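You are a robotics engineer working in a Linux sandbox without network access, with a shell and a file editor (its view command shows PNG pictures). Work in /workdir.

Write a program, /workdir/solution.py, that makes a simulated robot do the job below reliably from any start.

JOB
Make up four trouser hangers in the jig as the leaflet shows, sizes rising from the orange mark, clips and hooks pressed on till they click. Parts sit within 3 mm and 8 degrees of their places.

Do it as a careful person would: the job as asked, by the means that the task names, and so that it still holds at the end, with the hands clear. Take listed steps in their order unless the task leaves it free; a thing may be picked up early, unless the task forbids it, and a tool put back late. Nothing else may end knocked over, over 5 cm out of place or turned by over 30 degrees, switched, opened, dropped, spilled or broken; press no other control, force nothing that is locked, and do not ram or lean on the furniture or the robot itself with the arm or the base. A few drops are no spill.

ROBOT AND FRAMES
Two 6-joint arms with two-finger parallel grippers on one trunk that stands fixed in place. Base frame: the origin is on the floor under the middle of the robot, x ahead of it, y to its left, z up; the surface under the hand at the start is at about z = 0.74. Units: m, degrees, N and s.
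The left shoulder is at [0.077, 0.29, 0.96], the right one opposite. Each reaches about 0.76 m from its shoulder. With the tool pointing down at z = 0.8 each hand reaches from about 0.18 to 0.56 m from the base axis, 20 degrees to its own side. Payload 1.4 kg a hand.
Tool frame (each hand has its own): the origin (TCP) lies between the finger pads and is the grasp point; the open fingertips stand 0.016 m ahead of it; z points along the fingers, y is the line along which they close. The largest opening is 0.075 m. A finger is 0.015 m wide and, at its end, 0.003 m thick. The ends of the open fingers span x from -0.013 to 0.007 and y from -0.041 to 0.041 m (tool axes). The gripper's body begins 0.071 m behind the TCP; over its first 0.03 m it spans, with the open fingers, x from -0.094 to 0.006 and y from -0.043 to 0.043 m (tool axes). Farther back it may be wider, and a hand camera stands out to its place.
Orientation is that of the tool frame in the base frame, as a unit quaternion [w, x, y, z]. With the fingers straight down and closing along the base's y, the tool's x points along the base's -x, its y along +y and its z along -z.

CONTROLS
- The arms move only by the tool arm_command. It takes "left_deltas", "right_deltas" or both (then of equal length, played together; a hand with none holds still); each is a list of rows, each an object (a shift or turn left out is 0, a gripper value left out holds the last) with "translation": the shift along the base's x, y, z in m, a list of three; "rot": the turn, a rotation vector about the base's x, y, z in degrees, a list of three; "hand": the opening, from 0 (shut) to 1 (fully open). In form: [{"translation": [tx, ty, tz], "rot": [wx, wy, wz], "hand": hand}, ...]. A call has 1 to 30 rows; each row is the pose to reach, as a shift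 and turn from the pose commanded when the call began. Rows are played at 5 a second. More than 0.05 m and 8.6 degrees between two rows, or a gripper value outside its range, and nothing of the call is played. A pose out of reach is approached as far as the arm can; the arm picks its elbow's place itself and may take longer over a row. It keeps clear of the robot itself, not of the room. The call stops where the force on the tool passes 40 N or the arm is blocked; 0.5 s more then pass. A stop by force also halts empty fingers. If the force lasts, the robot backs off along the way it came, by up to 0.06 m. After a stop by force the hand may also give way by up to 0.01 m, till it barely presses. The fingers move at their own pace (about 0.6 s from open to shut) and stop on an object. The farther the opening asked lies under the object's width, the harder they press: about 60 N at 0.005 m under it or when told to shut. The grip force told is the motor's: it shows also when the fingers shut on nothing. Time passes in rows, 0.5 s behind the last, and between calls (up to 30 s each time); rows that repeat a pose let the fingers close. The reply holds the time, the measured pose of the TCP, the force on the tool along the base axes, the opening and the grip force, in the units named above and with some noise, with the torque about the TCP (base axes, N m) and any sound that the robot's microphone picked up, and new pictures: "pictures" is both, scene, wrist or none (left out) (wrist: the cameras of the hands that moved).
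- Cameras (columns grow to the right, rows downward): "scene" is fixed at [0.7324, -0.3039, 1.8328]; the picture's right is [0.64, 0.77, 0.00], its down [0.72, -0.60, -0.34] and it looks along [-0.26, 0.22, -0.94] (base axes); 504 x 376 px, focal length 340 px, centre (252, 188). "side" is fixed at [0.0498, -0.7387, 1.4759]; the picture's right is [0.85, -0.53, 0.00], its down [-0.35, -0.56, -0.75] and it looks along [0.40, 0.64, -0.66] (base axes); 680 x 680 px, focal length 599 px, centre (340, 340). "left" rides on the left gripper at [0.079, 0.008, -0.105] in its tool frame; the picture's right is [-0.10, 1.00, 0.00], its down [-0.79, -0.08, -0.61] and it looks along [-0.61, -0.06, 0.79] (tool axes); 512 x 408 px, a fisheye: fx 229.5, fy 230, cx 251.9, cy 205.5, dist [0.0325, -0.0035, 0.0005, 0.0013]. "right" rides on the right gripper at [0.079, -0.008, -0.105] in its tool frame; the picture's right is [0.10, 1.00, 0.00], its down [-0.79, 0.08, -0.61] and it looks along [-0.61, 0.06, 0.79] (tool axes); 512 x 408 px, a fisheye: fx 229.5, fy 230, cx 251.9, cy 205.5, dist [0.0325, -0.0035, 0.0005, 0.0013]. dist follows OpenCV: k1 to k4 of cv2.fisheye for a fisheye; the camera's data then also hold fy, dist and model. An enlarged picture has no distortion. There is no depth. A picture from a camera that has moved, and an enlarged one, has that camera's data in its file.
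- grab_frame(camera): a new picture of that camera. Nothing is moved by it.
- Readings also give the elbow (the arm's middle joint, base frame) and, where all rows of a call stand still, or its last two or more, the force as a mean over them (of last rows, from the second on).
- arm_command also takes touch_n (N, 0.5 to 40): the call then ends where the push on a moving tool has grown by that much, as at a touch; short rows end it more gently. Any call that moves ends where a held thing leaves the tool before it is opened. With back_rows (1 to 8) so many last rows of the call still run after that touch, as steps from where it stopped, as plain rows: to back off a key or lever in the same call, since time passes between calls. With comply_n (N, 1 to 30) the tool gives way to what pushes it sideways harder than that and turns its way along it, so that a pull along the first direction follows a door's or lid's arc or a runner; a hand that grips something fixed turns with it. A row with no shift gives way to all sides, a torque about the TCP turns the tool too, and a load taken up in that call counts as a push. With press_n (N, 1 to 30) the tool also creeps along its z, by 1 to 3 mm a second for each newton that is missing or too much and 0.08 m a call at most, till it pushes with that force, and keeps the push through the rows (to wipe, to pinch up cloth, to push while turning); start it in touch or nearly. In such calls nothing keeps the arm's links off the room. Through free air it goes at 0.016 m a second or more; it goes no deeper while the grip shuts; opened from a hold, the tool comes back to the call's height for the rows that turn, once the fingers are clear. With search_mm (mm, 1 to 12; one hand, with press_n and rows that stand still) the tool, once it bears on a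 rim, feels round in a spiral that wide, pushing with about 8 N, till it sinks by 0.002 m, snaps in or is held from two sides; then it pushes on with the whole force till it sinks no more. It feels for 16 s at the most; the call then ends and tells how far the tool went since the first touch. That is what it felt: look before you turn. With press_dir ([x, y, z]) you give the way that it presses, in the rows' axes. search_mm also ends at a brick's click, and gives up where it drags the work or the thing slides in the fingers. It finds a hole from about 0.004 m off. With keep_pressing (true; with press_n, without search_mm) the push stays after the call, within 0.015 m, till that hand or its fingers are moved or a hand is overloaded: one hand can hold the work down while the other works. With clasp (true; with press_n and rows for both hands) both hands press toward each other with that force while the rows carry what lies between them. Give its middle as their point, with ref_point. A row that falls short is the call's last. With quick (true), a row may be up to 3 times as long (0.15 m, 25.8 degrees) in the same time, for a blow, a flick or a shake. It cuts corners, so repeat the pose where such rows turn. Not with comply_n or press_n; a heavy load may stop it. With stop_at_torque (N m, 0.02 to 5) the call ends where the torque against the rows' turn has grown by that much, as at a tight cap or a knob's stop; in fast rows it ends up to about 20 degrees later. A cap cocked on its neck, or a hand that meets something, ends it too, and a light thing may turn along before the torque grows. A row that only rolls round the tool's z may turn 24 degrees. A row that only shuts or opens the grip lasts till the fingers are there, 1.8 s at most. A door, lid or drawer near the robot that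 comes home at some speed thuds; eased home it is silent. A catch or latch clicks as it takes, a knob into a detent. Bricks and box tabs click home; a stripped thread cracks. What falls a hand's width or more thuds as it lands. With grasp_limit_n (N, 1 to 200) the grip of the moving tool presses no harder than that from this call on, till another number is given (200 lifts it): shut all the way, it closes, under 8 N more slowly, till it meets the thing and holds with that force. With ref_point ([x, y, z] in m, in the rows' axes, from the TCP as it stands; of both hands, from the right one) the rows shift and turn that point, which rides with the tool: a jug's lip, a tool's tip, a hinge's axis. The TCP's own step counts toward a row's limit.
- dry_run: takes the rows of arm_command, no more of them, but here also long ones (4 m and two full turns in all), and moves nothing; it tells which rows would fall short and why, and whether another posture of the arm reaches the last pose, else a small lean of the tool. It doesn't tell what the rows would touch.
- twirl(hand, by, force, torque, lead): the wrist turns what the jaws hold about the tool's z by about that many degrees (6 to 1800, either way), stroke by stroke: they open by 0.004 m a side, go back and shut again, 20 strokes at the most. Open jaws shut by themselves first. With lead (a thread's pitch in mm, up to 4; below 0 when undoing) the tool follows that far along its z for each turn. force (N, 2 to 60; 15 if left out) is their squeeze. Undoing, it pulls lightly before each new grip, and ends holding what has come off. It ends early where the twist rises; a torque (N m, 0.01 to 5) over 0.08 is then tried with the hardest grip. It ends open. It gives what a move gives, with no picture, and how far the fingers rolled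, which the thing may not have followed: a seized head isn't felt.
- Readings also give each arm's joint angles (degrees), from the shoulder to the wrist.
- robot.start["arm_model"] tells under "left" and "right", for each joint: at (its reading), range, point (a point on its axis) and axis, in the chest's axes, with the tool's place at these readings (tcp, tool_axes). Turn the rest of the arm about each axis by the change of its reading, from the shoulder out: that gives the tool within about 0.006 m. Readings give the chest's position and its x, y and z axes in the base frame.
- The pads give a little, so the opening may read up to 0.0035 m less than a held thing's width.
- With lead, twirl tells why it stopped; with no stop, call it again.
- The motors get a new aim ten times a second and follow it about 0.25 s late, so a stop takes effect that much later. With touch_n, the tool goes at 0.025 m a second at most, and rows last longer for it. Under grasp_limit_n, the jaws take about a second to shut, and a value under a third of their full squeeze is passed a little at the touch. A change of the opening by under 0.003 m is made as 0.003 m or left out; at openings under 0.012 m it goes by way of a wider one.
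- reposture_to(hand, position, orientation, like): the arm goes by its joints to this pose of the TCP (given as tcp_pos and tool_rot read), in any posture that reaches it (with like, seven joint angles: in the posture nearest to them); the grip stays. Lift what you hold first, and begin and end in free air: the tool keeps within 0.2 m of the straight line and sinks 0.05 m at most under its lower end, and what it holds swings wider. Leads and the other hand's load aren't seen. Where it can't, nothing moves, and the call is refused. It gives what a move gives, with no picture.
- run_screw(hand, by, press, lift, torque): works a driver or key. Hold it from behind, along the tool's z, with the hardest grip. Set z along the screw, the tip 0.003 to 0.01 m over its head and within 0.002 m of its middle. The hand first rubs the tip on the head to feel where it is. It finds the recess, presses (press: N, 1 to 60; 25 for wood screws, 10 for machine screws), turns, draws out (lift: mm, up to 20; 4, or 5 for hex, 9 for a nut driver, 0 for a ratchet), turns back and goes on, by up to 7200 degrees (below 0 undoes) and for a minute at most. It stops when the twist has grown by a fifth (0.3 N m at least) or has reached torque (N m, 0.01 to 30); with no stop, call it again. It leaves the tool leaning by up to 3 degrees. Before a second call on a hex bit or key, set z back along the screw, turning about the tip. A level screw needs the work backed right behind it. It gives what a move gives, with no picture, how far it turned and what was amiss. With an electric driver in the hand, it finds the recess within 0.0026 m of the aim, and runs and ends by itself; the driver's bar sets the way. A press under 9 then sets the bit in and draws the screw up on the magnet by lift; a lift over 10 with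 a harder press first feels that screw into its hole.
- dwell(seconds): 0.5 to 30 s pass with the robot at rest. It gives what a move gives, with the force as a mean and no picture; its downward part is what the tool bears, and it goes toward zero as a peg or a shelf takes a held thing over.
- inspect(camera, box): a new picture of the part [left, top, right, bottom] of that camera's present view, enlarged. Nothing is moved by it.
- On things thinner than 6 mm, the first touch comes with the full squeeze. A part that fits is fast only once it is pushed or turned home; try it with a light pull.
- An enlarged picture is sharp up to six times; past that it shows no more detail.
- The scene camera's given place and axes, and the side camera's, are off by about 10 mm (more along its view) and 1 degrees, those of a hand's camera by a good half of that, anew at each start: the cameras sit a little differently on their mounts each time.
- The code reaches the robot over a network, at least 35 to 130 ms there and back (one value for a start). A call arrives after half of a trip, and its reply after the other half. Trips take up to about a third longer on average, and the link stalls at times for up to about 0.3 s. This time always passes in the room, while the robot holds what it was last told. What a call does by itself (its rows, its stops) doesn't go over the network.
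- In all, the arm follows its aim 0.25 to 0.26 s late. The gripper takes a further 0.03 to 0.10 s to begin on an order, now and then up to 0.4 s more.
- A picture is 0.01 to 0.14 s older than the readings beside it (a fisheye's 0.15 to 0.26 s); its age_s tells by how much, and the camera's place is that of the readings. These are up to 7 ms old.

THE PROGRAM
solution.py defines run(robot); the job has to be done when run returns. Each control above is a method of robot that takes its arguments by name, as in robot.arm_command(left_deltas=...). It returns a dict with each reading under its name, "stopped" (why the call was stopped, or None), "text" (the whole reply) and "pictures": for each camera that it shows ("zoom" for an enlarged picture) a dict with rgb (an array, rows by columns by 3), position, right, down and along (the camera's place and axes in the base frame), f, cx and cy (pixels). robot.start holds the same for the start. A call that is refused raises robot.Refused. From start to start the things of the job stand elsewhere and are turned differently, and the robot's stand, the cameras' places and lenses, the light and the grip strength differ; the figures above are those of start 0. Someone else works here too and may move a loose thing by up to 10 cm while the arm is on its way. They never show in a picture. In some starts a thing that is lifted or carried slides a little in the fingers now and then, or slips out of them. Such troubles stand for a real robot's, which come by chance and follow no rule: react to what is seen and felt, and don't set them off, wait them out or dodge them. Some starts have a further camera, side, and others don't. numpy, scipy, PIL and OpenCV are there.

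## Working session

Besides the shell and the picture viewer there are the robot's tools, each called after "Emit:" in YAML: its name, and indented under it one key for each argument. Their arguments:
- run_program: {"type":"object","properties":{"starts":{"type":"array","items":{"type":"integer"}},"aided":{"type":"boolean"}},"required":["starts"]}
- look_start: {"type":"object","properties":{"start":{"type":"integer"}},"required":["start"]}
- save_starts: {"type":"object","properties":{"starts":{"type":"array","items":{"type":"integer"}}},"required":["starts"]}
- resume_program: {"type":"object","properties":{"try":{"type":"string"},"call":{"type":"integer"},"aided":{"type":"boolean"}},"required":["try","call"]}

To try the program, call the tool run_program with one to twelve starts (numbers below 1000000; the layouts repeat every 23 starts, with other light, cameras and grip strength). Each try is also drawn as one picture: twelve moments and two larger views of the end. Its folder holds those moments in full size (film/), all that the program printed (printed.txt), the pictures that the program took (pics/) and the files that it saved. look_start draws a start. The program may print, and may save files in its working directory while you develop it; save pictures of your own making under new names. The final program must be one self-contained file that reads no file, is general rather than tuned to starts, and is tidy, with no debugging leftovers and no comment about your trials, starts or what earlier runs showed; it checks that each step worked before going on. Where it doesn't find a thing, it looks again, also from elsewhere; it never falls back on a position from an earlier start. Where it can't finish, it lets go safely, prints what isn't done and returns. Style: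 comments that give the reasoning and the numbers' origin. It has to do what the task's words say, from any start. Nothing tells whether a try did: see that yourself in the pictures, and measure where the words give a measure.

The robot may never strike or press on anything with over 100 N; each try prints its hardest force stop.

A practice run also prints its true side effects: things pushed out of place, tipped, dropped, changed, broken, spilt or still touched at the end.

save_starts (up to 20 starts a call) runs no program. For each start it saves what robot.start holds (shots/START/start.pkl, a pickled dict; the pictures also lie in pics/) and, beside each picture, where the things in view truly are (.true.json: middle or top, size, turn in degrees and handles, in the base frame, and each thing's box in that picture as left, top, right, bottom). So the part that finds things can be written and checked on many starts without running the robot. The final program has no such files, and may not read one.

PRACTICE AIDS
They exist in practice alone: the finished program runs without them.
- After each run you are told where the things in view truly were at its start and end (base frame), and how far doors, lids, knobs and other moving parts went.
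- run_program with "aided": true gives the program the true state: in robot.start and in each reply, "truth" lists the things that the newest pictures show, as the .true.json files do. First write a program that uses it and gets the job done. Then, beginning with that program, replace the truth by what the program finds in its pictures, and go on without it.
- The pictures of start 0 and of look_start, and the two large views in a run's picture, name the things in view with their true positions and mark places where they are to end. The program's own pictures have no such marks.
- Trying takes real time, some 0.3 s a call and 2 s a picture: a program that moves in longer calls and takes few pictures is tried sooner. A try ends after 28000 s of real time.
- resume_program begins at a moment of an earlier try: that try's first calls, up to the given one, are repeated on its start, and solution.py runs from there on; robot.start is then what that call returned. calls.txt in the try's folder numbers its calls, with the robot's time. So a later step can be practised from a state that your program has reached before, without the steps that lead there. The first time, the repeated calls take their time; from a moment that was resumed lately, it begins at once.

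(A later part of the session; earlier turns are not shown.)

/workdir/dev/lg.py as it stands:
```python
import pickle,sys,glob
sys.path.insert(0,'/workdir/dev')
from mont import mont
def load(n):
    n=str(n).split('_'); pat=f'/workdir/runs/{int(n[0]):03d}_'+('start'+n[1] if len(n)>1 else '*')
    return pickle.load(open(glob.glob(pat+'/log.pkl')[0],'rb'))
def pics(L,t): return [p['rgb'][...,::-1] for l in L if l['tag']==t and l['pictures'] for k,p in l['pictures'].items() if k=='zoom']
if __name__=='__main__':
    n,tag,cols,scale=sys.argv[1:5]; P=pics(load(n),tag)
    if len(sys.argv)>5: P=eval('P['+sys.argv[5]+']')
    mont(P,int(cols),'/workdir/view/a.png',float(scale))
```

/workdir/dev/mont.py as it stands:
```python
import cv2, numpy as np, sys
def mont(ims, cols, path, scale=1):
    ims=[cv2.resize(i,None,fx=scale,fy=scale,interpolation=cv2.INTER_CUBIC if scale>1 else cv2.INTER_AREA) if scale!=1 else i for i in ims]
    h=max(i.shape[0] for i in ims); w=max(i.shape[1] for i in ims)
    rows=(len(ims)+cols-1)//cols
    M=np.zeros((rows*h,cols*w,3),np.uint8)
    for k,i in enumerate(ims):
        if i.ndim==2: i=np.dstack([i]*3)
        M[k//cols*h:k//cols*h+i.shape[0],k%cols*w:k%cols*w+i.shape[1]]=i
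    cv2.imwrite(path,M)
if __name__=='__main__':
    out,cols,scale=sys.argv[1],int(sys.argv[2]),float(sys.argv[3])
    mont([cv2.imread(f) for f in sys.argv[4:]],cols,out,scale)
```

```bash
cd /workdir && cat src/plan.py src/kin.py
```

```text
# ---------------------------------------------------------------- room for the hands
def hand_skin():
    """Points on a shut hand, the side each moves to as it opens, and the room each needs."""
    groups = []
    for s, finger in zip((-1, 1), FINGERS):
        tip = np.vstack([finger.pieces[0], np.array(box((-3.5, 5.5), (0, s * 2.5), (16,))) / 1000])
        groups += [(skin([piece], mm / 1000), s) for piece, mm in zip([tip, *finger.pieces[1:]], (3, 6, 10, 11))]
    body = [box((-94, 6), (-43, 43), (-90, -71)), box((-94, -70), (-22, 22), (-110, -90)),
            lathe([(29, -90), (29, -195)], 12, (-44, 0)), box((-16, 76), (-8, 8), (-129, -120)),
            [(x, y, z) for y in (-19, 19) for x, z in ((70, -123), (84, -138), (101, -125), (88, -109))]]
    groups.append((skin([np.array(p) / 1000 for p in body], 0.011), 0))
    points = np.vstack([p for p, _ in groups])
    sides = np.concatenate([np.full(len(p), s) for p, s in groups])
    # The fingertips are placed to a millimetre; the hand's tilt adds to that farther back.
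    return points, sides[:, None] * [0, 0.5, 0], 0.0006 + 0.045 * np.linalg.norm(points - [0.002, 0, 0.016], axis=1)


HAND, HAND_SIDES, HAND_ROOM = hand_skin()
TIPS = HAND[:, 2] > 0.012
HAND_CORNERS = np.array([(*p, 1000) for p in box((-94, 6), (-43, 43), (-80, -190)) + [(101, 0, -125)]]) / 1000
JIG_SKIN = np.vstack([skin([p], 0.0025) for p in JIG.pieces if p[:, 2].max() > 0.005]
                     + [skin([np.array(p) / 1000], 0.0025) for s in (-1, 1) for p in (
                         box((s * 169 - 20, s * 170 - 20), (-430, 430), (-10, 0)), box((-190, 150), (s * 429, s * 430), (-10, 0)))])


def hand_points(T, opening):
    return apply(T, HAND + opening * HAND_SIDES)


def link_centres(side, q):
    """Centres of 50 mm balls that cover the arm from the shoulder to the wrist motors."""
    points, axes, _ = chain(side, q)
    forearm = points[2] + rz(q[0]) @ ry(q[1] + q[2]) @ [-0.06, 0, 0.04]
    return np.vstack([np.linspace(points[1], points[2], 6)[1:], np.linspace(forearm, points[3], 6),
                      points[4], points[4] - 0.045 * axes[4]])


def from_plate(points):
    """Distances from the plate that the arms stand on."""
    x, y, z = points.T
    return np.linalg.norm(np.maximum([x - 0.15, np.abs(y) - 0.48, np.abs(z - 0.83) - 0.04], 0), axis=0)


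def berth(side, q):
    """How much nearer the robot would let the hand come to its plate, feet, mast and upper arm, as dry_run tells."""
    joints, _, T = chain(side, q)
    points = hand_points(T, 0.035)
    x, y, z = points.T
    return min(from_plate(points).min() - 0.016, np.hypot(np.hypot(x - 0.06, np.abs(y) - 0.3), np.maximum(z - 0.96, 0)).min() - 0.074,
               np.hypot(np.maximum(x, 0), y).min() - 0.078, cdist(np.linspace(joints[1], joints[2], 6), points[::3]).min() - 0.062)


class Space:
    """Everything that a hand must keep off: the ground, the furniture, the fixture and some parts."""

    def __init__(self, jig, parts, but=None):
        # What lies on the table is in front of the leaflet's foot.
        self.jig, self.foot = jig, max(0.2, apply(inv(jig), but.centre())[0] + 0.045 if but else 0)
        parts = [part for part in parts if part is not but]
        self.tree = cKDTree(np.vstack([apply(jig, JIG_SKIN)] + [apply(p.T, p.kind.skin) for p in parts]), balanced_tree=False)

    def gaps(self, points, most=0.025):
        local = apply(inv(self.jig), points)
        z = points[:, 2]
        # The leaflet leans back behind the board, and odds and ends lie to its left.
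        leaflet = (z - TABLE_TOP - 2.2 * (local[:, 0] - np.where(np.abs(local[:, 1] + 0.04) < 0.29, self.foot, 0.26))) / 2.4
        clutter = np.maximum(0.53 - local[:, 1], z - TABLE_TOP - 0.06)
        return np.minimum.reduce([self.tree.query(points, distance_upper_bound=most)[0],
                                  z - ground(self.jig, points), leaflet, clutter, from_plate(points) - 0.002])

    def room(self, T, opening):
        return (self.gaps(hand_points(T, opening), 0.016) - HAND_ROOM).min()


def arms_apart(a, qa, b, qb):
    """The room between one arm's links and the other's links and hand, and the other way round."""
    balls = [link_centres(arm.side, q) for arm, q in ((a, qa), (b, qb))]
    hands = [hand_points(fk(arm.side, q), 0.05)[::6] for arm, q in ((a, qa), (b, qb))]
    return min(cdist(*balls).min() - 0.1, cdist(balls[0], hands[1]).min() - 0.055, cdist(balls[1], hands[0]).min() - 0.055)


# ---------------------------------------------------------------- grasps
class Hold:
    """A place to grip a part (mm): between two faces along `axis`, or, if round, anywhere across it.

    At need it may be taken as far off as `span`. With `fitting` it serves to put the part in its place.
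    """

    def __init__(self, centre, span, axis, width, cost, fitting=False, round_=False, squares_up=False):
        self.centre, self.span = np.array(centre) / 1000, np.array(span) / 1000
        self.axis, self.width = unit(axis), width / 1000
        self.cost, self.fitting, self.round, self.squares_up = cost, fitting, round_, squares_up


BARS.holds = [Hold((0, 0, 32), (0, 0, 4), Z, 12, 0, fitting=True, round_=True)] + \
    [Hold((0, y, 12), (0, 6, 3), X, 7, 0.5, fitting=True) for y in (-26, 26)] + \
    [Hold((0, y, 9), (0, 9, 0), Z, 18, 0.5) for y in (-45, -28, 28, 45)]
CLIPS.holds = [Hold((0, 0, 45), (6, 0, 5), Y, 22, 0, fitting=True, squares_up=True)] + \
    [Hold((0, 0, z), span, axis, width, 0.2, squares_up=True)
     for z in (10, 24) for span, axis, width in (((6, 0, 7), Y, 22), ((0, 7, 7), X, 17))] + \
    [Hold((0, 0, 28), (5, 6, 0), Z, 56, 2.5, squares_up=True)]
for each in MARKERS:
    each.holds = [Hold((0, 0, 9), (0, 0, 4), Z, 22, 0, fitting=True, round_=True),
                  Hold((0, 0, 8), (7, 7, 0), Z, 16, 1, squares_up=True)]
HOOKS.holds = [Hold((0, 0, 22), (0, 0, 4), Z, 15, 0, fitting=True, round_=True)] + \
    [Hold((0, 0, LOOP_Z), (0, 0, 0), rx(a * DEG) @ Y, 44, 0.5) for a in (-10, 5, 20, 35, 50)] + \
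    [Hold((0, *(a + b) / 2), (0, 0, 0), (0, *(b - a)), 4, 2, round_=True) for a, b in zip(WIRE[::2], WIRE[1::2])]


class Grasp:
    """The tool at T, opened so far, about to take a hold; `grip` is the tool's pose in the part's frame then."""

    def __init__(self, arm, hold, T, grip, opening, cost):
        self.arm, self.hold, self.T, self.grip, self.opening, self.cost = arm, hold, T, grip, opening, cost


def closings(hold, T):
    """Directions to close along, each with the turn that the fingers give the part, and a cost."""
    axis = T[:3, :3] @ hold.axis
    level = unit(np.cross(axis, UP)) if abs(axis[2]) < 0.97 else unit(np.cross(axis, X))
    if hold.round:
        return [(rot(axis * a * DEG) @ level, np.eye(3), 0) for a in range(0, 360, 15)]
    turns = [(np.zeros(3), 0)]
    if hold.squares_up:
        turns += [(s * 16 * DEG * about, 1) for s in (-1, 1) for about in (level, np.cross(axis, level))]
    return [(s * rot(turn) @ axis, rot(turn), cost) for turn, cost in turns for s in (-1, 1)]


def bite(point):
    """How far inside the outline of a finger pad a point of the tool's frame lies."""
    x, z = point[0], point[2]
    return min(0.007 - x, 0.0155 - z, (0.0212 - x - z) / 1.41, (x + 0.0055 + 0.83 * (0.0145 - z)) / 1.3)


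def strain(ease):
    """A cost for postures near a limit."""
    return 1.5 * np.maximum(0, 1 - ease / 14) ** 2


def awkwardness(arm, tools, least=3):
    """The cost of working with the tool at these poses: least with level fingers and a slight lean."""
    ease = arm.ease(tools, shifted(tools, 0.04 * UP))
    lean = np.arctan2(-tools[..., 2, 0], -tools[..., 2, 2]) / DEG
    from_body = (tools[..., 0, :] @ HAND_CORNERS.T).min(-1) - 0.15
    cost = 5 * tools[..., 2, 1] ** 2 + ((lean - 15) / 50) ** 2 + strain(ease) + ramp(from_body, 0.04, 0)
    return np.where((ease > least) & (np.abs(tools[..., 2, 1]) < 0.55) & (np.abs(lean - 20) < 56), cost, np.inf)


def own_room(kind, grip, opening):
    """The room between the hand and the part that it is round."""
    return (kind.tree.query(hand_points(grip, opening), distance_upper_bound=0.012)[0] - np.minimum(HAND_ROOM, 0.003)).min()


def checked(arm, kind, T, space, hold, centre, tool, squared, cost):
    """The grasp near `tool` for which there is room, lifted clear of the ground if need be; else None."""
    lift = max((ground(space.jig, tips) + 0.0013 - tips[:, 2]).max()
               for tips in (hand_points(tool, hold.width + extra)[TIPS] for extra in (0, 0.009)))
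    for more in (0, 0.002, 0.004):
        at = shifted(tool, (max(lift, 0) + more) * UP)
        depth = bite(apply(inv(at), centre))
        if depth < 0.001:
            break
        if own_room(kind, inv(squared) @ at, hold.width + 0.005) < 0:
            continue
        room = space.room(at, hold.width + 0.009)
        if room < -0.004:
            break
        if room > 0 and space.room(at, hold.width) > 0:
            if not all(berth(arm.side, arm.posture(shifted(at, up * UP))) > 0 for up in (0, 0.03)):
                break
            for extra, dearer in ((0.018, 0), (0.013, 0.3), (0.009, 0.8)):
                opening = hold.width + extra
                if own_room(kind, inv(T) @ at, opening) > 0 and (extra < 0.01 or space.room(at, opening + 0.003) > 0):
                    return Grasp(arm, hold, at, inv(squared) @ at, opening, cost + dearer + 0.5 * max(0, 4.5 - depth * 1000))
    return None


LEANS = np.array([pose(ry(-a * DEG)) for a in range(-30, 72, 5)])


def grasps(arm, kind, T, space, fitting=False, onward=None, each=2, dice=None):
    """Ways for an arm to hold a part that is at T, roughly the best first, `each` to a closing direction.

    `onward` tells what grips (the tool's poses in the part's frame) would cost afterwards.
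    With `dice` the holds are varied at random, to find a way at the end of the reach or in a tight corner.
    """
    def vary(by):
        return np.asarray(by) * (dice.uniform(-1, 1, 3) if dice else 0.0)

    options = []
    for hold in kind.holds:
        for y, turn, cost in closings(hold, T) if hold.fitting or not fitting else ():
            askew = rot(vary([8 * DEG] * 3))
            y, centre = askew @ y, apply(T, hold.centre + vary(hold.span))
            if abs(y[2]) < 0.55:
                down = unit(y[2] * y - UP)
                tools = (pose(np.c_[np.cross(y, down), y, down] @ rot(vary([0, 2.5 * DEG, 0])), centre) @ LEANS
                         @ pose(None, -np.abs(vary([0.003, 0, 0.004])) - [0.0005, 0, 0.0085]))
                squared, taken = T if hold.round else turned(T, askew @ turn, centre), []
                costs = hold.cost + cost + awkwardness(arm, tools, 1 if dice else 3) + (3 if dice else 0)
                if onward and np.isfinite(costs).any():
                    costs += onward(inv(squared) @ tools)
                options += [(costs[k], k, taken, (hold, centre, tools[k], squared)) for k in np.nonzero(np.isfinite(costs))[0]]
    for cost, k, taken, option in sorted(options, key=lambda o: o[0]):
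        if onward or (len(taken) < each and all(abs(k - other) > 2 for other in taken)):
            grasp = checked(arm, kind, T, space, *option, cost)
            if grasp:
                taken.append(k)
                yield grasp


def last_resorts(arms, kind, T, space):
    dice = np.random.default_rng(0)
    for _ in range(150):
        for arm in arms:
            yield from grasps(arm, kind, T, space, dice=dice)


def best(found, count):
    return sorted(itertools.islice(found, count), key=lambda f: f.cost)


for each in KINDS:
    each.tree = cKDTree(each.skin)
    each.twins = np.array([pose(rz(a * DEG)) for a in range(0, 360, 360 if each is HOOKS else 10 if each in MARKERS else 180)])


def setting(kind, held, places, space, slack=0.0):
    """The best way to lower a held part into one of these poses without changing the grip; else None."""
    arm, tools, width = held.arm, places @ held.grip, held.hold.width
    costs = awkwardness(arm, tools, 0 if slack else 3)
    for k in np.argsort(costs)[:25]:
        if np.isfinite(costs[k]) and space.room(tools[k], width + 0.009) > -slack and berth(arm.side, arm.posture(tools[k])) > -slack \
                and all(space.room(shifted(tools[k], up * UP), width) > -slack for up in (0.008, 0.016, 0.025)):
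            return Grasp(arm, held.hold, tools[k], held.grip, width + 0.009, costs[k])
    return None


def passes(kind, held, wanted, slack=0.0):
    """Of the wanted grasps, those that a second hand can take while the first one holds the part."""
    width = held.hold.width
    tree = cKDTree(np.vstack([hand_points(backed(held.grip, back), width + extra)
                              for back, extra in ((0, 0), (0, 0.01), (0.02, 0.01))]), balanced_tree=False)
    need = 0.003 + 2.5 * HAND_ROOM - slack
    for grasp in wanted:
        opening = grasp.hold.width + 0.014
        for grip in kind.twins @ grasp.grip:
            if all((tree.query(hand_points(backed(grip, back), gap)[::step], distance_upper_bound=0.03)[0] > need[::step]).all()
                   and (not back or own_room(kind, backed(grip, back), gap) > 0)
                   for back, gap, step in ((0, opening, 12), (0, grasp.hold.width, 1), (0, opening, 1),
                                           (0.012, opening, 2), (0.025, opening, 2))):
                yield Grasp(grasp.arm, grasp.hold, None, grip, opening, grasp.cost)


TURNS = np.array([pose(R) for R in Rotation.random(1500, random_state=0).as_matrix()])


def station(kind, giver, taker, space):
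    """Where to hand a part over, and at what cost: low, and beside the jig, in case it should fall."""
    spots = np.array([(x, y, z) for x in (-0.11, 0) for y in (-0.22, 0, 0.22) for z in (0.1, 0.16, 0.24)])
    places = np.concatenate([shifted(TURNS @ pose(None, -kind.centre), spot) for spot in apply(space.jig, spots)])
    costs = np.repeat(5 * spots[:, 2] + 1.0 * (spots[:, 1] == 0), len(TURNS))
    for grasp in (giver, taker):
        ease = grasp.arm.ease(places @ grasp.grip, places @ backed(grasp.grip, 0.045))
        places, costs = places[ease > 5], (costs + strain(ease / 1.5))[ease > 5]
    for k in np.argsort(costs)[:60]:
        tools = [places[k] @ grasp.grip for grasp in (giver, taker)]
        points = np.vstack([apply(places[k], kind.coarse)] + [hand_points(backed(T, back), 0.05)[::8] for T in tools for back in (0, 0.045)])
        if space.gaps(points).min() > 0.022 and arms_apart(giver.arm, giver.arm.posture(tools[0]), taker.arm, taker.arm.posture(tools[1])) > 0.01 \
                and all(berth(g.arm.side, g.arm.posture(backed(T, back))) > 0.008 for g, T in zip((giver, taker), tools) for back in (0, 0.045)):
            return places[k], costs[k]
    return None, np.inf
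"""Makes up four trouser hangers in the jig, in the leaflet's order: bars, left clips, right clips, size markers, hooks.

The arms' readings are some millimetres and degrees off, while a hook's pin has half a millimetre of play. So the
program knows the shapes of the jig, the parts and its own fingers, and fits their edges to pictures: first to
calibrate each arm against the jig, then to see each part where it lies, in the fingers and in its seat.
A small planner chooses the grasps. A part that lies the wrong way goes from hand to hand, or is laid down anew.

Lengths are in metres and angles in radians, unless a name or a comment says mm or degrees. Poses are 4 x 4 matrices.
"""
import itertools
import math

import cv2
import numpy as np
from scipy.linalg import block_diag
from scipy.spatial import ConvexHull, cKDTree
from scipy.spatial.distance import cdist
from scipy.spatial.transform import Rotation

# ---------------------------------------------------------------- poses
DEG = math.pi / 180
X, Y, Z = np.eye(3)
UP = Z
DOWN = np.diag([-1.0, 1, -1])  # the tool's axes with the fingers straight down


def unit(v):
    return np.asarray(v) / (np.linalg.norm(v) + 1e-12)


def rot(v):
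    return cv2.Rodrigues(np.asarray(v, float))[0]


def rx(a):
    c, s = math.cos(a), math.sin(a)
    return np.array([[1, 0, 0], [0, c, -s], [0, s, c]])


def ry(a):
    c, s = math.cos(a), math.sin(a)
    return np.array([[c, 0, s], [0, 1, 0], [-s, 0, c]])


def rz(a):
    c, s = math.cos(a), math.sin(a)
    return np.array([[c, -s, 0], [s, c, 0], [0, 0, 1]])


def pose(R=None, p=(0, 0, 0)):
    T = np.eye(4)
    if R is not None:
        T[:3, :3] = R
    T[:3, 3] = p
    return T


def inv(T):
    return pose(T[:3, :3].T, -T[:3, :3].T @ T[:3, 3])


def apply(T, points):
    return np.asarray(points) @ T[:3, :3].T + T[:3, 3]


def shifted(T, by):
    T = T.copy()
    T[..., :3, 3] += by
    return T


def backed(T, distance):
    """A tool pose drawn back along its fingers."""
    return shifted(T, -distance * T[..., :3, 2])


def turned(T, R, about):
    return pose(R, about - R @ about) @ T


def nudged(T, d):
    """T shifted by d[:3] and turned on the spot by d[3:]."""
    return pose(rot(d[3:]) @ T[:3, :3], T[:3, 3] + d[:3])


def pose_error(A, B):
    """The nudge that takes pose B to pose A."""
    return np.r_[A[:3, 3] - B[:3, 3], Rotation.from_matrix(A[:3, :3] @ B[:3, :3].T).as_rotvec()]


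def nearest(poses, T):
    return min(poses, key=lambda other: np.linalg.norm(other - T))


# ---------------------------------------------------------------- the arms' geometry
# The links' lengths and the joints' ranges (less two degrees) are those of robot.start['arm_model'].
BASE = {'left': np.array([0.06, 0.3, 0.96]), 'right': np.array([0.06, -0.3, 0.96])}
LOW = np.array([-140, -88, 17, -88, -88, -118]) * DEG
HIGH = np.array([140, 118, 175, 88, 88, 118]) * DEG


def joints_of(side, angles):
    """The six true joints among the seven that are read, counted alike for both arms."""
    s = -1 if side == 'left' else 1
    return np.array([s * angles[0], angles[1], angles[3], angles[4], s * (angles[5] - 90), s * angles[6]]) * DEG


def chain(side, q):
    """A point on each joint's axis, the axes, and the tool's pose."""
    R1 = rz(q[0])
    p2 = BASE[side] + R1 @ [0.02, 0, 0]
    p3 = p2 + R1 @ ry(q[1]) @ [0, 0, 0.264]
    p4 = p3 + R1 @ ry(q[1] + q[2]) @ [-0.06, 0, 0.245]
    R4 = R1 @ ry(q[1] + q[2] + q[3])
    p5 = p4 + R4 @ [0, 0, 0.074]
    R = R4 @ rx(q[4]) @ rz(q[5])
    return (np.array([BASE[side], p2, p3, p4, p5, p5]),
            np.array([R1[:, 2], R1[:, 1], R1[:, 1], R1[:, 1], R4[:, 0], R[:, 2]]),
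            pose(R, p5 + R @ [0.044, 0, 0.1663]))


def fk(side, q):
    return chain(side, q)[2]


def ik(side, T):
    """The joint angles for one tool pose or an array of them; NaN where out of reach."""
    R = T[..., :3, :3]
    w = T[..., :3, 3] - R @ [0.044, 0, 0.1663] - BASE[side]
    head = np.arctan2(w[..., 1], w[..., 0])
    c, s = np.cos(head)[..., None], np.sin(head)[..., None]
    ahead, aside = c * R[..., 0, :] + s * R[..., 1, :], c * R[..., 1, :] - s * R[..., 0, :]
    pitch = np.arctan2(ahead[..., 2], R[..., 2, 2]) % (2 * math.pi)
    r = np.hypot(w[..., 0], w[..., 1]) - 0.02 - 0.074 * np.sin(pitch)
    z = w[..., 2] - 0.074 * np.cos(pitch)
    upper, fore = 0.264, math.hypot(0.06, 0.245)
    bend = (r * r + z * z - upper ** 2 - fore ** 2) / (2 * upper * fore)
    bend = np.arccos(np.where(np.abs(bend) <= 1, bend, np.nan))
    shoulder = np.arctan2(r, z) - np.arctan2(fore * np.sin(bend), upper + fore * np.cos(bend))
    elbow = bend + math.atan2(0.06, 0.245)
    return np.stack([head, shoulder, elbow, pitch - shoulder - elbow, np.arcsin(np.clip(-aside[..., 2], -1, 1)),
                     np.arctan2(aside[..., 0], aside[..., 1])], -1)


def jacobian(side, q, point):
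    points, axes, _ = chain(side, q)
    return np.cross(axes, point - points).T


def leeway(q):
    """How far postures are from the nearest joint limit, in degrees. A nearly straight elbow counts a quarter."""
    return np.nan_to_num(np.minimum((q - LOW) * [1, 1, 0.25, 1, 1, 1], HIGH - q).min(-1) / DEG, nan=-90)
```

```bash
cd /workdir && cat src/fit.py src/survey.py
```

```text
# ---------------------------------------------------------------- shapes
def box(x, y, z):
    return [(a, b, c) for a in x for b in y for c in z]


def lathe(profile, sides=24, at=(0, 0)):
    turn = np.arange(sides) * 2 * math.pi / sides
    return [(at[0] + r * math.cos(a), at[1] + r * math.sin(a), z) for r, z in profile for a in turn]


class Shape:
    """A rigid thing as a union of convex pieces (corner lists in mm), with points along its edges."""

    def __init__(self, pieces, step=1.0, fuzz=0.15):
        self.fuzz = fuzz / 1000
        self.pieces = [np.asarray(p, float) / 1000 for p in pieces]
        planes, rows = [], []
        for k, corners in enumerate(self.pieces):
            hull = ConvexHull(corners)
            eq = hull.equations
            planes.append(eq[np.unique(eq.round(5) + 0.0, axis=0, return_index=True)[1]])
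            for i, m in np.ndindex(hull.neighbors.shape):
                j = hull.neighbors[i, m]
                if i < j and eq[i, :3] @ eq[j, :3] < 0.9995:
                    a, b = corners[np.delete(hull.simplices[i], m)]
                    length = np.linalg.norm(b - a)
                    n = max(1, round(length * 1000 / step))
                    rows += [(*(a + (b - a) * (t + 0.5) / n), *((b - a) / length), *eq[i, :3], *eq[j, :3], k)
                             for t in range(n)]
        most = max(map(len, planes))
        self.planes = np.array([np.vstack([p] + [p[:1]] * (most - len(p))) for p in planes])
        self.corners = np.vstack(self.pieces)
        self.lows = np.array([p.min(0) for p in self.pieces])
        self.highs = np.array([p.max(0) for p in self.pieces])
        # Where another piece covers one of an edge's two faces it is a joint and shows nothing.
        rows = np.array(rows)
        aside = 2e-4 * (rows[:, 6:9] - rows[:, 9:12])
        rows = rows[~(self.holds(rows[:, :3] + aside) | self.holds(rows[:, :3] - aside))]
        self.points, self.along, self.owner = rows[:, :3], rows[:, 3:6], rows[:, 12].astype(int)
        self.faces = rows[:, 6:12].reshape(-1, 2, 3)
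        self.sharp = (self.faces[:, 0] * self.faces[:, 1]).sum(1) < 0.72
        self.telltale = np.ones(len(rows), bool)

    def holds(self, points):
        inside = np.zeros(len(points), bool)
        for planes in self.planes:
            inside |= (points @ planes[:, :3].T + planes[:, 3]).max(1) < -1e-6
        return inside

    def first_hit(self, eye, points, shrink=0.0):
        """Where each ray from the eye first meets the shape (1: at its point, inf: never)."""
        rays = points - eye
        rays = np.where(np.abs(rays) < 1e-9, 1e-9, rays)
        a = (self.lows - eye)[None] / rays[:, None]
        b = (self.highs - eye)[None] / rays[:, None]
        ray, piece = np.nonzero(np.minimum(a, b).max(2) <= np.maximum(a, b).min(2))
        room = (-(self.planes[..., :3] @ eye + self.planes[..., 3]) - shrink)[piece]
        rate = np.einsum('nfk,nk->nf', self.planes[piece, :, :3], rays[ray])
        rate = np.where(np.abs(rate) < 1e-12, 1e-12, rate)
        enter = np.where(rate < 0, room / rate, -np.inf).max(1)
        leave = np.where(rate > 0, room / rate, np.inf).min(1)
        hit = (enter < leave) & (enter > 0)
        first = np.full(len(points), np.inf)
        np.minimum.at(first, ray[hit], enter[hit])
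        return first


# ---------------------------------------------------------------- fitting shapes to pictures
class Thing:
    """A shape (or a camera) at a pose T, with the covariance of a shift and a turn in world axes."""

    def __init__(self, shape, T, cov=None):
        self.shape, self.T = shape, T
        self.cov = np.zeros((6, 6)) if cov is None else cov


def spread(mm, degrees, axes=np.eye(3)):
    """A pose covariance from standard deviations along and about the given axes."""
    A = block_diag(axes * np.asarray(mm) / 1000, axes * np.asarray(degrees) * DEG)
    return A @ A.T


def nudged(T, d):
    return pose(rot(d[3:]) @ T[:3, :3], T[:3, 3] + d[:3])


class View(Thing):
    """An enlarged picture: a pinhole camera whose pixel centres lie at half coordinates."""

    def __init__(self, picture, T, cov=None):
        super().__init__(None, T, cov)
        self.f, self.centre = picture['f'], np.array([picture['cx'], picture['cy']]) - 0.5
        self.raw = np.asarray(picture['rgb'], np.float32)
        self.rgb = cv2.GaussianBlur(self.raw, (0, 0), 0.9)
        self.size = np.array(self.rgb.shape[1::-1])
        self.dx = cv2.Sobel(self.rgb, -1, 1, 0, scale=1 / 8)
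        self.dy = cv2.Sobel(self.rgb, -1, 0, 1, scale=1 / 8)
        self.grain = float(np.median(np.abs(self.dx.mean(2)))) + 0.05
        self.screens = []

    def project(self, points):
        c = apply(inv(self.T), points)
        return self.centre + self.f * c[..., :2] / np.maximum(c[..., 2:], 1e-4)

    def ray(self, pixels):
        flat = (np.asarray(pixels, float) - self.centre) / self.f
        return np.concatenate([flat, np.ones(flat.shape[:-1] + (1,))], -1) @ self.T[:3, :3].T

    def inside(self, pixels, margin=3):
        return np.all((pixels > margin) & (pixels < self.size - 1 - margin), -1)

    def sample(self, image, pixels):
        pixels = np.asarray(pixels, np.float32)
        if pixels.ndim == 2:
            return self.sample(image, pixels[None])[0]
        return cv2.remap(image, pixels[..., 0], pixels[..., 1], cv2.INTER_LINEAR, borderMode=cv2.BORDER_REPLICATE)

    def hidden(self, points, but=None):
        out = np.zeros(len(points), bool)
        for screen in self.screens:
            if screen is not but:
                back = inv(screen.T)
                out |= screen.shape.first_hit(apply(back, self.T[:3, 3]), apply(back, points), 3e-4) < 0.995
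        return out

    def edges(self, thing, most):
        """Visible edge points of a thing: place, outward normal of the sight plane, is it outline."""
        s, eye = thing.shape, apply(inv(thing.T), self.T[:3, 3])
        facing = np.einsum('esk,ek->es', s.faces, eye - s.points) > 0
        ids = np.nonzero((facing[:, 0] != facing[:, 1]) | (facing.all(1) & s.sharp))[0]
        ids = ids[self.inside(self.project(apply(thing.T, s.points[ids])))]
        ids = thinned(ids, 2 * most)
        sight = s.points[ids] - eye
        far = np.linalg.norm(sight, axis=1)
        out = np.cross(s.along[ids], sight)
        across = np.linalg.norm(out, axis=1) + 1e-12
        out *= (np.where((out * s.faces[ids].sum(1)).sum(1) < 0, -1, 1) / across)[:, None]
        points = apply(thing.T, s.points[ids])
        seen = (s.first_hit(eye, s.points[ids], 5e-5) > 1 - 3e-4 / far) & (across > 0.3 * far)
        keep = thinned(np.nonzero(seen & ~self.hidden(points, thing))[0], most)
        outline = np.isinf(s.first_hit(eye, s.points[ids[keep]] + 4e-4 * out[keep]))
        return points[keep], out[keep] @ thing.T[:3, :3].T, outline, ids[keep]

    def steps_across(self, pixels, normals, reach, outline, likeness, keep=6):
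        """The strongest colour steps along each normal: their offsets in pixels, and weights 0..1."""
        offsets = np.arange(-reach - 3, reach + 4)
        line = pixels[:, None] + offsets[None, :, None] * normals[:, None]
        dx, dy, rgb = (self.sample(image, line) for image in (self.dx, self.dy, self.rgb))
        nx, ny = normals[:, 0, None, None], normals[:, 1, None, None]
        across = np.sqrt(((dx * nx + dy * ny) ** 2).mean(2))
        along = ((dy * nx - dx * ny) ** 2).mean(2)[:, 3:-3]
        a, b, c = across[:, 2:-4], across[:, 3:-3], across[:, 4:-2]
        # A real edge is a narrow peak; a shadow's soft border is as steep three pixels off.
        narrow = np.maximum(b - 0.7 * np.minimum(across[:, :-6], across[:, 6:]), 0) ** 2
        floor = (4 * self.grain + 0.012 * rgb[:, 3:-3].mean(2)) ** 2
        weight = narrow / (narrow + floor) * (b * b / (b * b + along + 1e-9)) ** 5
        weight *= (b >= a) & (b > c) & self.inside(line[:, 3:-3], 1)
        if likeness:
            like = likeness(rgb[:, 1:-5], rgb[:, 5:-1])
            weight *= np.where(outline[:, None], like, 0.6)
        place = offsets[3:-3] + np.clip(0.5 * (a - c) / np.minimum(a - 2 * b + c, -1e-6), -0.5, 0.5)
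        best = np.argsort(-weight, 1)[:, :keep]
        return np.take_along_axis(place, best, 1), np.take_along_axis(weight, best, 1)


def thinned(ids, most):
    return ids if len(ids) <= most else ids[np.linspace(0, len(ids) - 1, most).astype(int)]


class Fit:
    """A Kalman filter over the poses of some things and cameras, fed with edges in pictures."""

    DRAWS = np.random.default_rng(0).normal(size=(1500, 6)) * np.linspace(0, 1, 1500)[:, None] ** 0.2 * 1.4

    def __init__(self, *things):
        self.things = list(things)
        self.cov = block_diag(*(t.cov for t in things))

    def observe(self, view, thing, likeness=None, need=0.35, most=260):
        """Match the thing's edges in the view. Gives the share found; under `need` nothing changes."""
        before = [t.T for t in self.things]
        thing.prior = thing.T, thing.cov, view.T, view.cov  #D
        state, quality, self.support = np.zeros(len(self.cov)), 0.0, 0.0
        slots = [self.things.index(t) if t in self.things else None for t in (view, thing)]
        for attempt in range(3):
            points, out, outline, ids = view.edges(thing, most)
            if len(points) < 12:
                quality = 0.0
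                break
            depth = (points - view.T[:3, 3]) @ view.T[:3, 2]
            normals = out @ view.T[:3, :2]
            flat = np.linalg.norm(normals, axis=1)
            scale = view.f / depth / flat
            J = np.zeros((len(points), len(state)))
            for slot, t, sign in zip(slots, (view, thing), (-1, 1)):
                if slot is not None:
                    J[:, 6 * slot:6 * slot + 6] = sign * scale[:, None] * np.hstack([out, np.cross(points - t.T[:3, 3], out)])
            # Only six directions of the state move this thing in this view: work in those, whitened.
            values, vectors = np.linalg.eigh(self.cov)
            root = vectors * np.sqrt(np.maximum(values, 0))
            basis = root @ np.linalg.svd(J @ root, full_matrices=False)[2][:6].T
            A = J @ basis
            doubt = np.percentile(np.linalg.norm(A, axis=1), 85)
            sigma = math.hypot(0.7, thing.shape.fuzz * np.median(scale))
            reach = int(np.clip(3 * doubt if attempt == 0 else 0, 4 * sigma + 3, 90))
            place, weight = view.steps_across(view.project(points), normals / flat[:, None], reach, outline,
                                              likeness, 3 + reach // 8)
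            place = place + (J @ state)[:, None]
            share = min(1.0, 40 / len(points))
            if attempt == 0:
                blur = max(sigma, doubt / 3)
                tries = self.best_draws(A, place, weight, blur, share, reach)
                blurs = np.geomspace(blur, sigma, 9)
            else:
                tries = np.linalg.lstsq(A, J @ state, rcond=1e-9)[0][None]
                blurs = np.geomspace(2 * sigma, sigma, 5)
            z, found, trust = self.settle(tries, A, place, weight, blurs, share)
            moved = np.abs(A @ z - J @ state).max()
            state, quality = basis @ z, float(found[outline].mean() if likeness and outline.sum() > 11 else found.mean())
            for k, t in enumerate(self.things):
                t.T = nudged(before[k], state[6 * k:6 * k + 6])
            if moved < 2 and (attempt or reach < 12):
                break
        if quality < need:
            for t, T in zip(self.things, before):
                t.T = T
            return quality
        left = np.linalg.inv(np.eye(6) + A.T @ (A * trust[:, None]))
        self.cov = self.cov - basis @ (np.eye(6) - left) @ basis.T
        self.support = found[thing.shape.telltale[ids]].sum() / (thing.shape.telltale[ids].sum() + 2)
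        for k, t in enumerate(self.things):
            t.cov = self.cov[6 * k:6 * k + 6, 6 * k:6 * k + 6]
        return quality

    def best_draws(self, A, place, weight, blur, share, reach):
        """Of many poses drawn from the prior, those whose edges lie best on the picture's."""
        grid = np.arange(-reach - 1, reach + 2)
        table = np.log(0.15 + (weight[..., None] * np.exp(-0.5 * ((grid - place[..., None]) / blur) ** 2)).max(1))
        cells = np.clip(np.rint(self.DRAWS @ A.T).astype(int) + reach + 1, 0, len(grid) - 1)
        score = share * table[np.arange(len(A)), cells].sum(1) - 0.25 * (self.DRAWS ** 2).sum(1)
        return self.DRAWS[np.r_[0, np.argsort(-score)[:19]]]

    @staticmethod
    def settle(tries, A, place, weight, blurs, share):
        """Soft matching with a shrinking tolerance from each try; gives the best outcome."""
        for blur in [*blurs, blurs[-1], blurs[-1]]:
            near = weight * np.exp(-0.5 * ((place - (tries @ A.T)[..., None]) / (1.3 * blur)) ** 2)
            total = near.sum(2) + 1e-9
            trust = share * total / (total + 0.15) / blur ** 2
            H = np.eye(6) + (A.T * trust[:, None]) @ A
            tries = np.linalg.solve(H, ((trust * (near * place).sum(2) / total) @ A)[..., None])[..., 0]
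        found = near.max(2)
        k = np.argmax(share * np.log(0.15 + found).sum(1) - 0.5 * (tries ** 2).sum(1))
        return tries[k], found[k], trust[k]

# ---------------------------------------------------------------- finding things from above
BOARD_TOP, TABLE_TOP = 0.749, 0.739


def ramp(value, zero, one):
    return np.clip((value - zero) / (one - zero), 0, 1)


def tints(rgb):
    """Log ratios red/green and green/blue, which light and shade leave alone."""
    logs = np.log(np.maximum(rgb, 0) + 6)
    return logs[..., 0] - logs[..., 1], logs[..., 1] - logs[..., 2]


def from_above(views, frame, half, pixel):
    """Pictures from one spot as a single one that looks straight down on a rectangle about `frame`.

    Rows run along the frame's x, columns along its y. Later pictures add detail to the first.
    """
    eye = apply(inv(frame), views[0].T[:3, 3])
    x, y = np.meshgrid(*(np.arange(-h, h, pixel) for h in half), indexing='ij')
    ground = apply(frame, np.dstack([x, y, np.zeros_like(x)]))
    image = None
    for view in views:
        pixels = view.project(ground)
        rgb, shown = view.sample(view.raw, pixels).astype(np.float32), view.inside(pixels, 0)
        if image is None:
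            first, image, covered = rgb, rgb.copy(), shown
        elif shown.any():
            # Each picture has its own exposure: give it the broad light of the first.
            light = [cv2.blur(a * shown[..., None], (45, 45)) + 1e-3 for a in (first, rgb)]
            image[shown] = (rgb * light[0] / light[1])[shown]
    picture = {'rgb': image, 'f': eye[2] / pixel, 'cx': (eye[1] + half[1]) / pixel + 0.5, 'cy': (eye[0] + half[0]) / pixel + 0.5}
    top = View(picture, frame @ pose(np.array([[0, 1, 0], [1, 0, 0], [0, 0, -1]]), eye))
    top.ground, top.pixel, top.covered = ground, pixel, covered
    return top


def spot_jig(view):
    """Likely poses of the jig, best first: an orange strip at the edge of a dark square."""
    top = from_above([view], pose(None, (0.45, 0, BOARD_TOP)), (0.4, 0.5), 0.002)
    redness, light = tints(top.rgb)[0] * top.covered, np.log(top.rgb[..., 0] + 6)
    u, v = np.meshgrid(*[np.arange(-190, 191, 2)] * 2, indexing='ij')
    found = []
    for yaw in np.arange(-24, 25, 3) * DEG:
        x, y = u * math.cos(yaw) + v * math.sin(yaw), np.abs(v * math.cos(yaw) - u * math.sin(yaw))
        strip, square = np.maximum(np.abs(x + 108) - 7, y - 70), np.maximum(np.abs(x) - 115, y - 130)
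        score = 0
        for image, weight, distance in ((redness, 1, strip), (light, -0.25, square)):
            inner, outer = distance < 0, (distance > 2) & (distance < 16)
            score += weight * cv2.filter2D(image, -1, (inner / inner.sum() - outer / outer.sum()).astype(np.float32))
        best = np.unravel_index(np.argmax(score), score.shape)
        found.append((score[best], pose(rz(yaw), top.ground[best])))
    return [T for _, T in sorted(found, key=lambda f: -f[0])]


def levelled(T, z):
    return pose(rz(math.atan2(T[1, 0], T[0, 0])), (*T[:2, 3], z))


def darker_inside(inside, outside):
    return 0.15 + 0.85 * ramp(np.log((outside[..., 0] + 6) / (inside[..., 0] + 6)), -0.1, 0.1)


def ground(jig, points):
    """The height of the table, the board or the jig's floor under each point."""
    local = apply(inv(jig), points)
    x, y = local[..., 0], np.abs(local[..., 1])
    return TABLE_TOP + 0.01 * ((np.abs(x + 0.02) < 0.17) & (y < 0.43)) + 0.004 * ((np.abs(x) < 0.115) & (y < 0.13))


def colour_share(name, rgb):
    """How well colours, in which the table is grey, suit a part: 0 to 1."""
    rg, gb = tints(rgb)
    if name == 'yellow marker':
        return ramp(gb - 2.2 * np.abs(rg), 0.15, 0.4)
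    if name == 'green marker':
        return ramp(-rg, 0.15, 0.35) * ramp(gb, 0, 0.15)
    if name == 'blue marker':
        return ramp(-rg, 0.15, 0.35) * ramp(-gb, 0.15, 0.3)
    if name == 'red marker':
        return ramp(rg - np.abs(gb), 0.15, 0.4)
    return ramp(np.abs(rg) + np.abs(gb), 0.6, 0.35)


def darkness(top, rgb):
    """How much darker each place is than the lightest of its surroundings, 0 to 1."""
    light = np.log(rgb[..., 0] + 6)
    size = round(0.045 / top.pixel)
    return ramp(cv2.morphologyEx(light, cv2.MORPH_CLOSE, np.ones((size, size), np.uint8)) - light, 0.25, 0.55)


def spread_out(features, count):
    """Indices of so many rows that lie far from each other."""
    chosen, gap = [], np.full(len(features), np.inf)
    for _ in range(count):
        chosen.append(int(np.argmax(gap)))
        gap = np.minimum(gap, np.linalg.norm(features - features[chosen[-1]], axis=1))
    return chosen


def stencil(shape, R, count=40):
    """A part lying as R says, from straight above: its pose, edge points, their normals' angles, inner points."""
    corners = shape.corners @ R.T
    T = pose(R, -np.r_[(corners.min(0) + corners.max(0))[:2] / 2, corners[:, 2].min()])
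    camera = View({'rgb': np.zeros((40, 40, 3)), 'f': 100, 'cx': 20, 'cy': 20}, pose(DOWN, (0.001, 0.002, 2)))
    points, out, outline, _ = camera.edges(Thing(shape, T), 600)
    angles = np.arctan2(out[:, 1], out[:, 0])
    pick = spread_out(np.c_[points[:, :2], 0.01 * np.cos(2 * angles), 0.01 * np.sin(2 * angles)], count)
    inner = (points - 0.0025 * out)[outline]
    return T, points[pick], angles[pick], inner[spread_out(inner[:, :2], 14)]


def candidates(top, kind, allowed, most):
    """The poses at which a part's stencil lies best on the edges and colours of a view from above."""
    def halved(image):
        return cv2.GaussianBlur(image.astype(np.float32), (0, 0), 1.5)[::2, ::2]

    rgb = top.rgb * top.balance
    colour = colour_share(kind.name, rgb) * (darkness(top, rgb) if kind.shape is CLIP else 1) * allowed
    xx, yy, xy = (halved((a * b).mean(2)) for a, b in ((top.dy, top.dy), (top.dx, top.dx), (top.dx, top.dy)))
    gate = halved(cv2.dilate(colour, np.ones((5, 5)))) / (xx + yy + halved(2 * top.grain + 0.008 * rgb[..., 1]) ** 2)
    layers = [gate * ((xx - yy) * math.cos(a) + 2 * xy * math.sin(a)) for a in np.arange(12) * math.pi / 6] + [halved(colour)]
    step, (rows, columns), lifted = 2 * top.pixel, gate.shape, {}
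    pad, eye = round(0.13 / step), top.T[:3, 3]

    def window(layer, point):
        """The layer, shifted so that a point of the stencil falls on the stencil's origin."""
        key = layer, round(point[2] / 0.006)
        if key not in lifted:
            shrink = 1 - key[1] * 0.006 / (eye[2] - BOARD_TOP)
            warp = np.c_[shrink * np.eye(2), (1 - shrink) * top.centre / 2 + pad]
            lifted[key] = cv2.warpAffine((layers[layer] * 100).astype(np.int16), warp, (columns + 2 * pad, rows + 2 * pad))
        r, c = pad + round(point[0] / step), pad + round(point[1] / step)
        return lifted[key][r:r + rows, c:c + columns]

    best, which, poses = np.zeros(gate.shape, np.float32), np.zeros(gate.shape, int), []
    for R, span in kind.rests:
        T, points, angles, inner = stencil(kind.shape, R)
        for yaw in np.arange(0, span * DEG, 0.004 / np.linalg.norm(points[:, :2], axis=1).max()):
            turn = rz(yaw)
            edges = sum(window(round((a + yaw) * 12 / math.pi) % 12, p) for a, p in zip(angles, points @ turn.T))
            score = edges.astype(np.float32) * sum(window(12, p) for p in inner @ turn.T) / (1e4 * len(points) * len(inner))
            which[score > best] = len(poses)
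            best = np.maximum(best, score)
            poses.append(pose(turn) @ T)
    peaks = np.argwhere((best == cv2.dilate(best, np.ones((7, 7)))) & (best > 0.1))
    peaks = sorted(map(tuple, peaks), key=lambda p: -best[p])[:most]
    axes = top.T[:3, :3] @ [[0, 1, 0], [1, 0, 0], [0, 0, -1]]
    return [(best[r, c], pose(axes, top.ground[2 * r, 2 * c]) @ poses[which[r, c]]) for r, c in peaks]


class Kind:
    def __init__(self, name, shape, count, centre, rests):
        self.name, self.shape, self.count, self.rests = name, shape, count, rests
        self.centre, self.stands = np.array([0, 0, centre / 1000]), []


UPRIGHT, ON_FACE, ON_BACK, ON_SIDE = np.eye(3), ry(90 * DEG), ry(-90 * DEG), rx(90 * DEG)
BARS = Kind('bar', BAR, 4, 11, [(UPRIGHT, 180), (ON_FACE, 360)])
CLIPS = Kind('clip', CLIP, 8, 29, [(ON_FACE, 360), (ON_SIDE, 360)])
MARKERS = [Kind(f'{colour} marker', MARKER, 1, 8, [(UPRIGHT, 1), (ON_FACE, 180), (ry(35 * DEG), 360)])
           for colour in ('yellow', 'green', 'blue', 'red')]
HOOKS = Kind('hook', HOOK, 4, 38, [(ON_FACE, 360), (ON_BACK, 360)])
KINDS = [BARS, CLIPS, *MARKERS, HOOKS]
# Clips and hooks may also stand in their holders on the board.
CLIPS.stands = [pose(None, (x, y, 0)) for x, y in PEGS]
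HOOKS.stands = [pose(rz(yaw * DEG), (x, y, 0.002)) for x, y in SOCKETS for yaw in range(0, 360, 30)]


def table_balance(top, jig):
    """Channel gains that make the table just beside the board grey."""
    local = apply(inv(jig), top.ground[::4, ::4])
    outside = np.maximum(np.abs(local[..., 0] + 0.02) - 0.17, np.abs(local[..., 1]) - 0.43)
    colours = top.rgb[::4, ::4][(outside > 0.01) & (outside < 0.035) & top.covered[::4, ::4]] + 1
    return np.median(colours[:, 1:2] / colours, axis=0)


def skin(pieces, spacing):
    """Points all over the faces of convex pieces, about so far apart."""
    points = []
    for corners in pieces:
        for triangle in corners[ConvexHull(corners).simplices]:
            sides = np.linalg.norm(np.roll(triangle, 1, 0) - np.roll(triangle, 2, 0), axis=1)
            a, b, c = np.roll(triangle, -np.argmax(sides), 0)
            u, v = np.meshgrid(*(np.linspace(0, 1, int(np.linalg.norm(p - a) / spacing * 1.3) + 2) for p in (b, c)))
            points.append(a + np.c_[u.ravel(), v.ravel()][(u + v).ravel() < 1.0001] @ [b - a, c - a])
    points = np.vstack([*pieces, *points])
    return points[np.unique(np.rint(points / spacing) @ [1, 1e4, 1e8], return_index=True)[1]]


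for each in KINDS:
    each.skin = skin(each.shape.pieces, 0.0015)
    each.coarse = skin(each.shape.pieces, 0.004)


class Part(Thing):
    def __init__(self, kind, T, cov=None):
        super().__init__(kind.shape, T, cov)
        self.kind, self.score, self.troubles = kind, 0.0, 0

    def centre(self):
        return apply(self.T, self.kind.centre)

    def doubt(self, mm, degrees, axes=np.eye(3), pivot=None):
        """Set the covariance from a doubt about the place of the centre (or a pivot) and the turn about it."""
        lever = np.eye(6)
        lever[:3, 3:] = np.cross(np.eye(3), self.T[:3, 3] - (self.centre() if pivot is None else pivot)).T
        self.cov = lever @ spread(mm, degrees, axes) @ lever.T

    def let_rest(self, jig):
        """Tilt and lower the part as its weight would, on the ground under it."""
        centre = self.centre()
        points = apply(self.T, self.kind.coarse)
        slopes = np.linspace(-1, 1, 25) * np.abs(np.linspace(-1, 1, 25)) * 0.3
        slopes = np.array([(a, b) for a in slopes for b in slopes])
        lift = ((ground(jig, points) - points[:, 2]) - slopes @ (points - centre)[:, :2].T).max(1)
        k = np.argmin(lift + 0.001 * np.linalg.norm(slopes, axis=1))
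        self.T = pose(rot([slopes[k, 1], -slopes[k, 0], 0]), centre + [0, 0, lift[k]]) @ pose(None, -centre) @ self.T

    def likeness(self, balance):
        if self.shape is CLIP:
            return darker_inside
        def like(inside, outside):
            within, beyond = (colour_share(self.kind.name, rgb * balance) for rgb in (inside, outside))
            return 0.1 + 0.9 * (within * (1 - 0.7 * beyond) if self.shape is MARKER else ramp(within - beyond, -0.5, 0) * ramp(within, 0, 0.5))
        return like


def overlap(a, b):
    """The share of part a that, seen from above, lies on part b."""
    if np.linalg.norm(a.centre() - b.centre()) > 0.25:
        return 0
    tree = cKDTree(apply(b.T, b.kind.coarse)[:, :2])
    return np.mean(tree.query(apply(a.T, a.kind.coarse)[:, :2])[0] < 0.003)


def find_parts(top, jig, wanted, allowed, most=30):
    """The parts of the wanted kinds that a view from above may show, the likeliest first."""
    found = []
    for kind in wanted:
        for score, T in candidates(top, kind, allowed, 4 if kind.count == 1 else most):
            part = Part(kind, T)
            seen = part.centre()
            part.let_rest(jig)
            sight = seen - top.T[:3, 3]
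            part.T[:2, 3] += sight[:2] * (part.centre()[2] - seen[2]) / sight[2]
            part.doubt((2, 2, 1), (1, 1, 1) if kind is BARS else (4, 4, 3))
            part.score = math.sqrt(score * Fit(part).observe(top, part, part.likeness(top.balance), need=0.2))
            found.append(part)
        for T in kind.stands:
            part = Part(kind, jig @ T, spread((2, 2, 1), (1.5, 1.5, 10)))
            if top.inside(top.project(apply(part.T, kind.shape.corners))).all():
                part.score = 0.85 * Fit(part).observe(top, part, part.likeness(top.balance), need=0.2)
                found.append(part)
    kept = []
    for part in sorted(found, key=lambda p: -p.score):
        if all(overlap(part, other) < 0.2 for other in kept):
            kept.append(part)
    return kept
```

```bash
cd /workdir && grep -rn "def desc" -A6 exp dev | head -20; python3 -m pyflakes solution.py 2>&1 | head; cat dev/o.sh; cat dev/v.py; cat dev/lib.py
```

```text
dev/p1.py:10:def desc(g):
dev/p1.py-11-    if not g: return '--'
dev/p1.py-12-    T=g[0].T; return '%.1f/%d(y%d l%d)'%(g[0].cost,len(g),math.atan2(-T[0,1],T[1,1])/DEG,-math.asin(T[2,0])/DEG)
dev/p1.py-13-if __name__=='__main__':
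dev/p1.py-14-  for jx,jy in((.38,-.085),(.53,.115),(.53,-.035),(.48,.015)):
dev/p1.py-15-    J=pose(None,(jx,jy,.749)); placed=[]; print(jx,jy)
dev/p1.py-16-    for kind,y,z,up in((BARS,0,.041,0),(CLIPS,.079,.018,.01),(CLIPS,-.079,.018,.01),(MARKERS[0],0,.063,.002),(HOOKS,0,.067,0)):
python3.13: No module named pyflakes
#!/bin/bash
# usage: o.sh run_start from_call [to_call]
r=${1%_*}; s=${1#*_}; f=$(ls -d /workdir/runs/$(printf %03d $r)_*start$s)/out.txt
awk -v a=${2:-0} -v b=${3:-99999} '{n=substr($1,2)+0} n>=a&&n<=b' $f | sed -E 's/Traceback.*File "solution.py", line ([0-9]+), in ([a-z_]+)(.*)File "solution.py", line/TB \2:\1 ../; s/[~^]{3,}//g' | cut -c1-${W:-260}
exec(open('/workdir/dev/lib.py').read())
# usage: v.py cols scale run_start:1,2,3-5 ...   (env G=gamma, N=1 no overlay)
if os.path.exists('/workdir/view/a.png'): os.remove('/workdir/view/a.png')
ims=[]
for a in sys.argv[3:]:
    r,n=a.split(':')
    for k in n.split(','):
        k=[len(glob.glob(rundir(r)+'/v*.pkl'))] if k=='e' else [int(x) for x in k.split('-')]
        for i in range(k[0],k[-1]+1):
            v=replay(r,i); im=draw(v,[] if os.environ.get('N') else [t for t in v.things if t.shape],float(os.environ.get('G',.75)),400,float(sys.argv[2]))
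            cv2.putText(im,f'{r}:{i} {v.name}',(4,14),0,.5,(255,0,255),1); ims.append(im)
mont(ims,int(sys.argv[1]),'/workdir/view/a.png')
import sys,time,pickle,glob
sys.path.insert(0,'/workdir/dev')
from lg import *
from truth import things
import os
for _f in 'kin fit parts arm survey plan route cell job main'.split():
    if os.path.exists(f'/workdir/src/{_f}.py'): exec(compile(open(f'/workdir/src/{_f}.py').read(),_f+'.py','exec'))
np.set_printoptions(precision=2,suppress=True,linewidth=170)
U=np.array([1000,1000,1000,57.3,57.3,57.3])
def draw(v,things,gamma=.7,most=900,scale=1):
    im=np.ascontiguousarray((255*(v.raw[...,::-1].clip(0,255)/255)**gamma).astype(np.uint8))
    if scale!=1: im=cv2.resize(im,None,fx=scale,fy=scale,interpolation=cv2.INTER_CUBIC)
    for t in things:
        P,o,ol,_=v.edges(t,most)
        for u,k in zip((v.project(P)+.5)*scale,ol): im[int(u[1]),int(u[0])]=(0,0,255) if k else (0,255,0)
    return im
SH=dict(JIG=JIG,BAR=BAR,CLIP=CLIP,MARKER=MARKER,HOOK=HOOK,F0=FINGERS[0],F1=FINGERS[1],PALM=PALM)
def rundir(r):
    a,b=r.split('_'); return glob.glob(f'/workdir/runs/{int(a):03d}_*start{b}')[0]
def unpack(t):
    K={k.name:k for k in KINDS}; o=Part(K[t[1]],t[2],t[3]) if t[1] else Thing(SH.get(t[0]),t[2],t[3]); o.prior0=t[4]; return o
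def replay(r,n):
    d=pickle.load(open(f'{rundir(r)}/v{n:03d}.pkl','rb'))
    v=View(dict(rgb=cv2.imdecode(d['jpg'],1),f=d['f'],cx=d['centre'][0]+.5,cy=d['centre'][1]+.5),d['T'])
    v.screens=[unpack(t) for t in d['screens'] if t[0]]; v.things=[unpack(t) for t in d['things']]; v.balance=d['balance']; v.name=d['name']; v.id=f'{r}:{n}'; return v
def replays(runs,names=None,kind=None):
    for r in runs:
        for f in sorted(glob.glob(rundir(r)+'/v*.pkl')):
            d=pickle.load(open(f,'rb'))
            if (not names or d['name'] in names) and (not kind or (d['things'] and kind in (d['things'][0][1] or ''))): yield replay(r,int(f[-7:-4]))
from mont import mont
```

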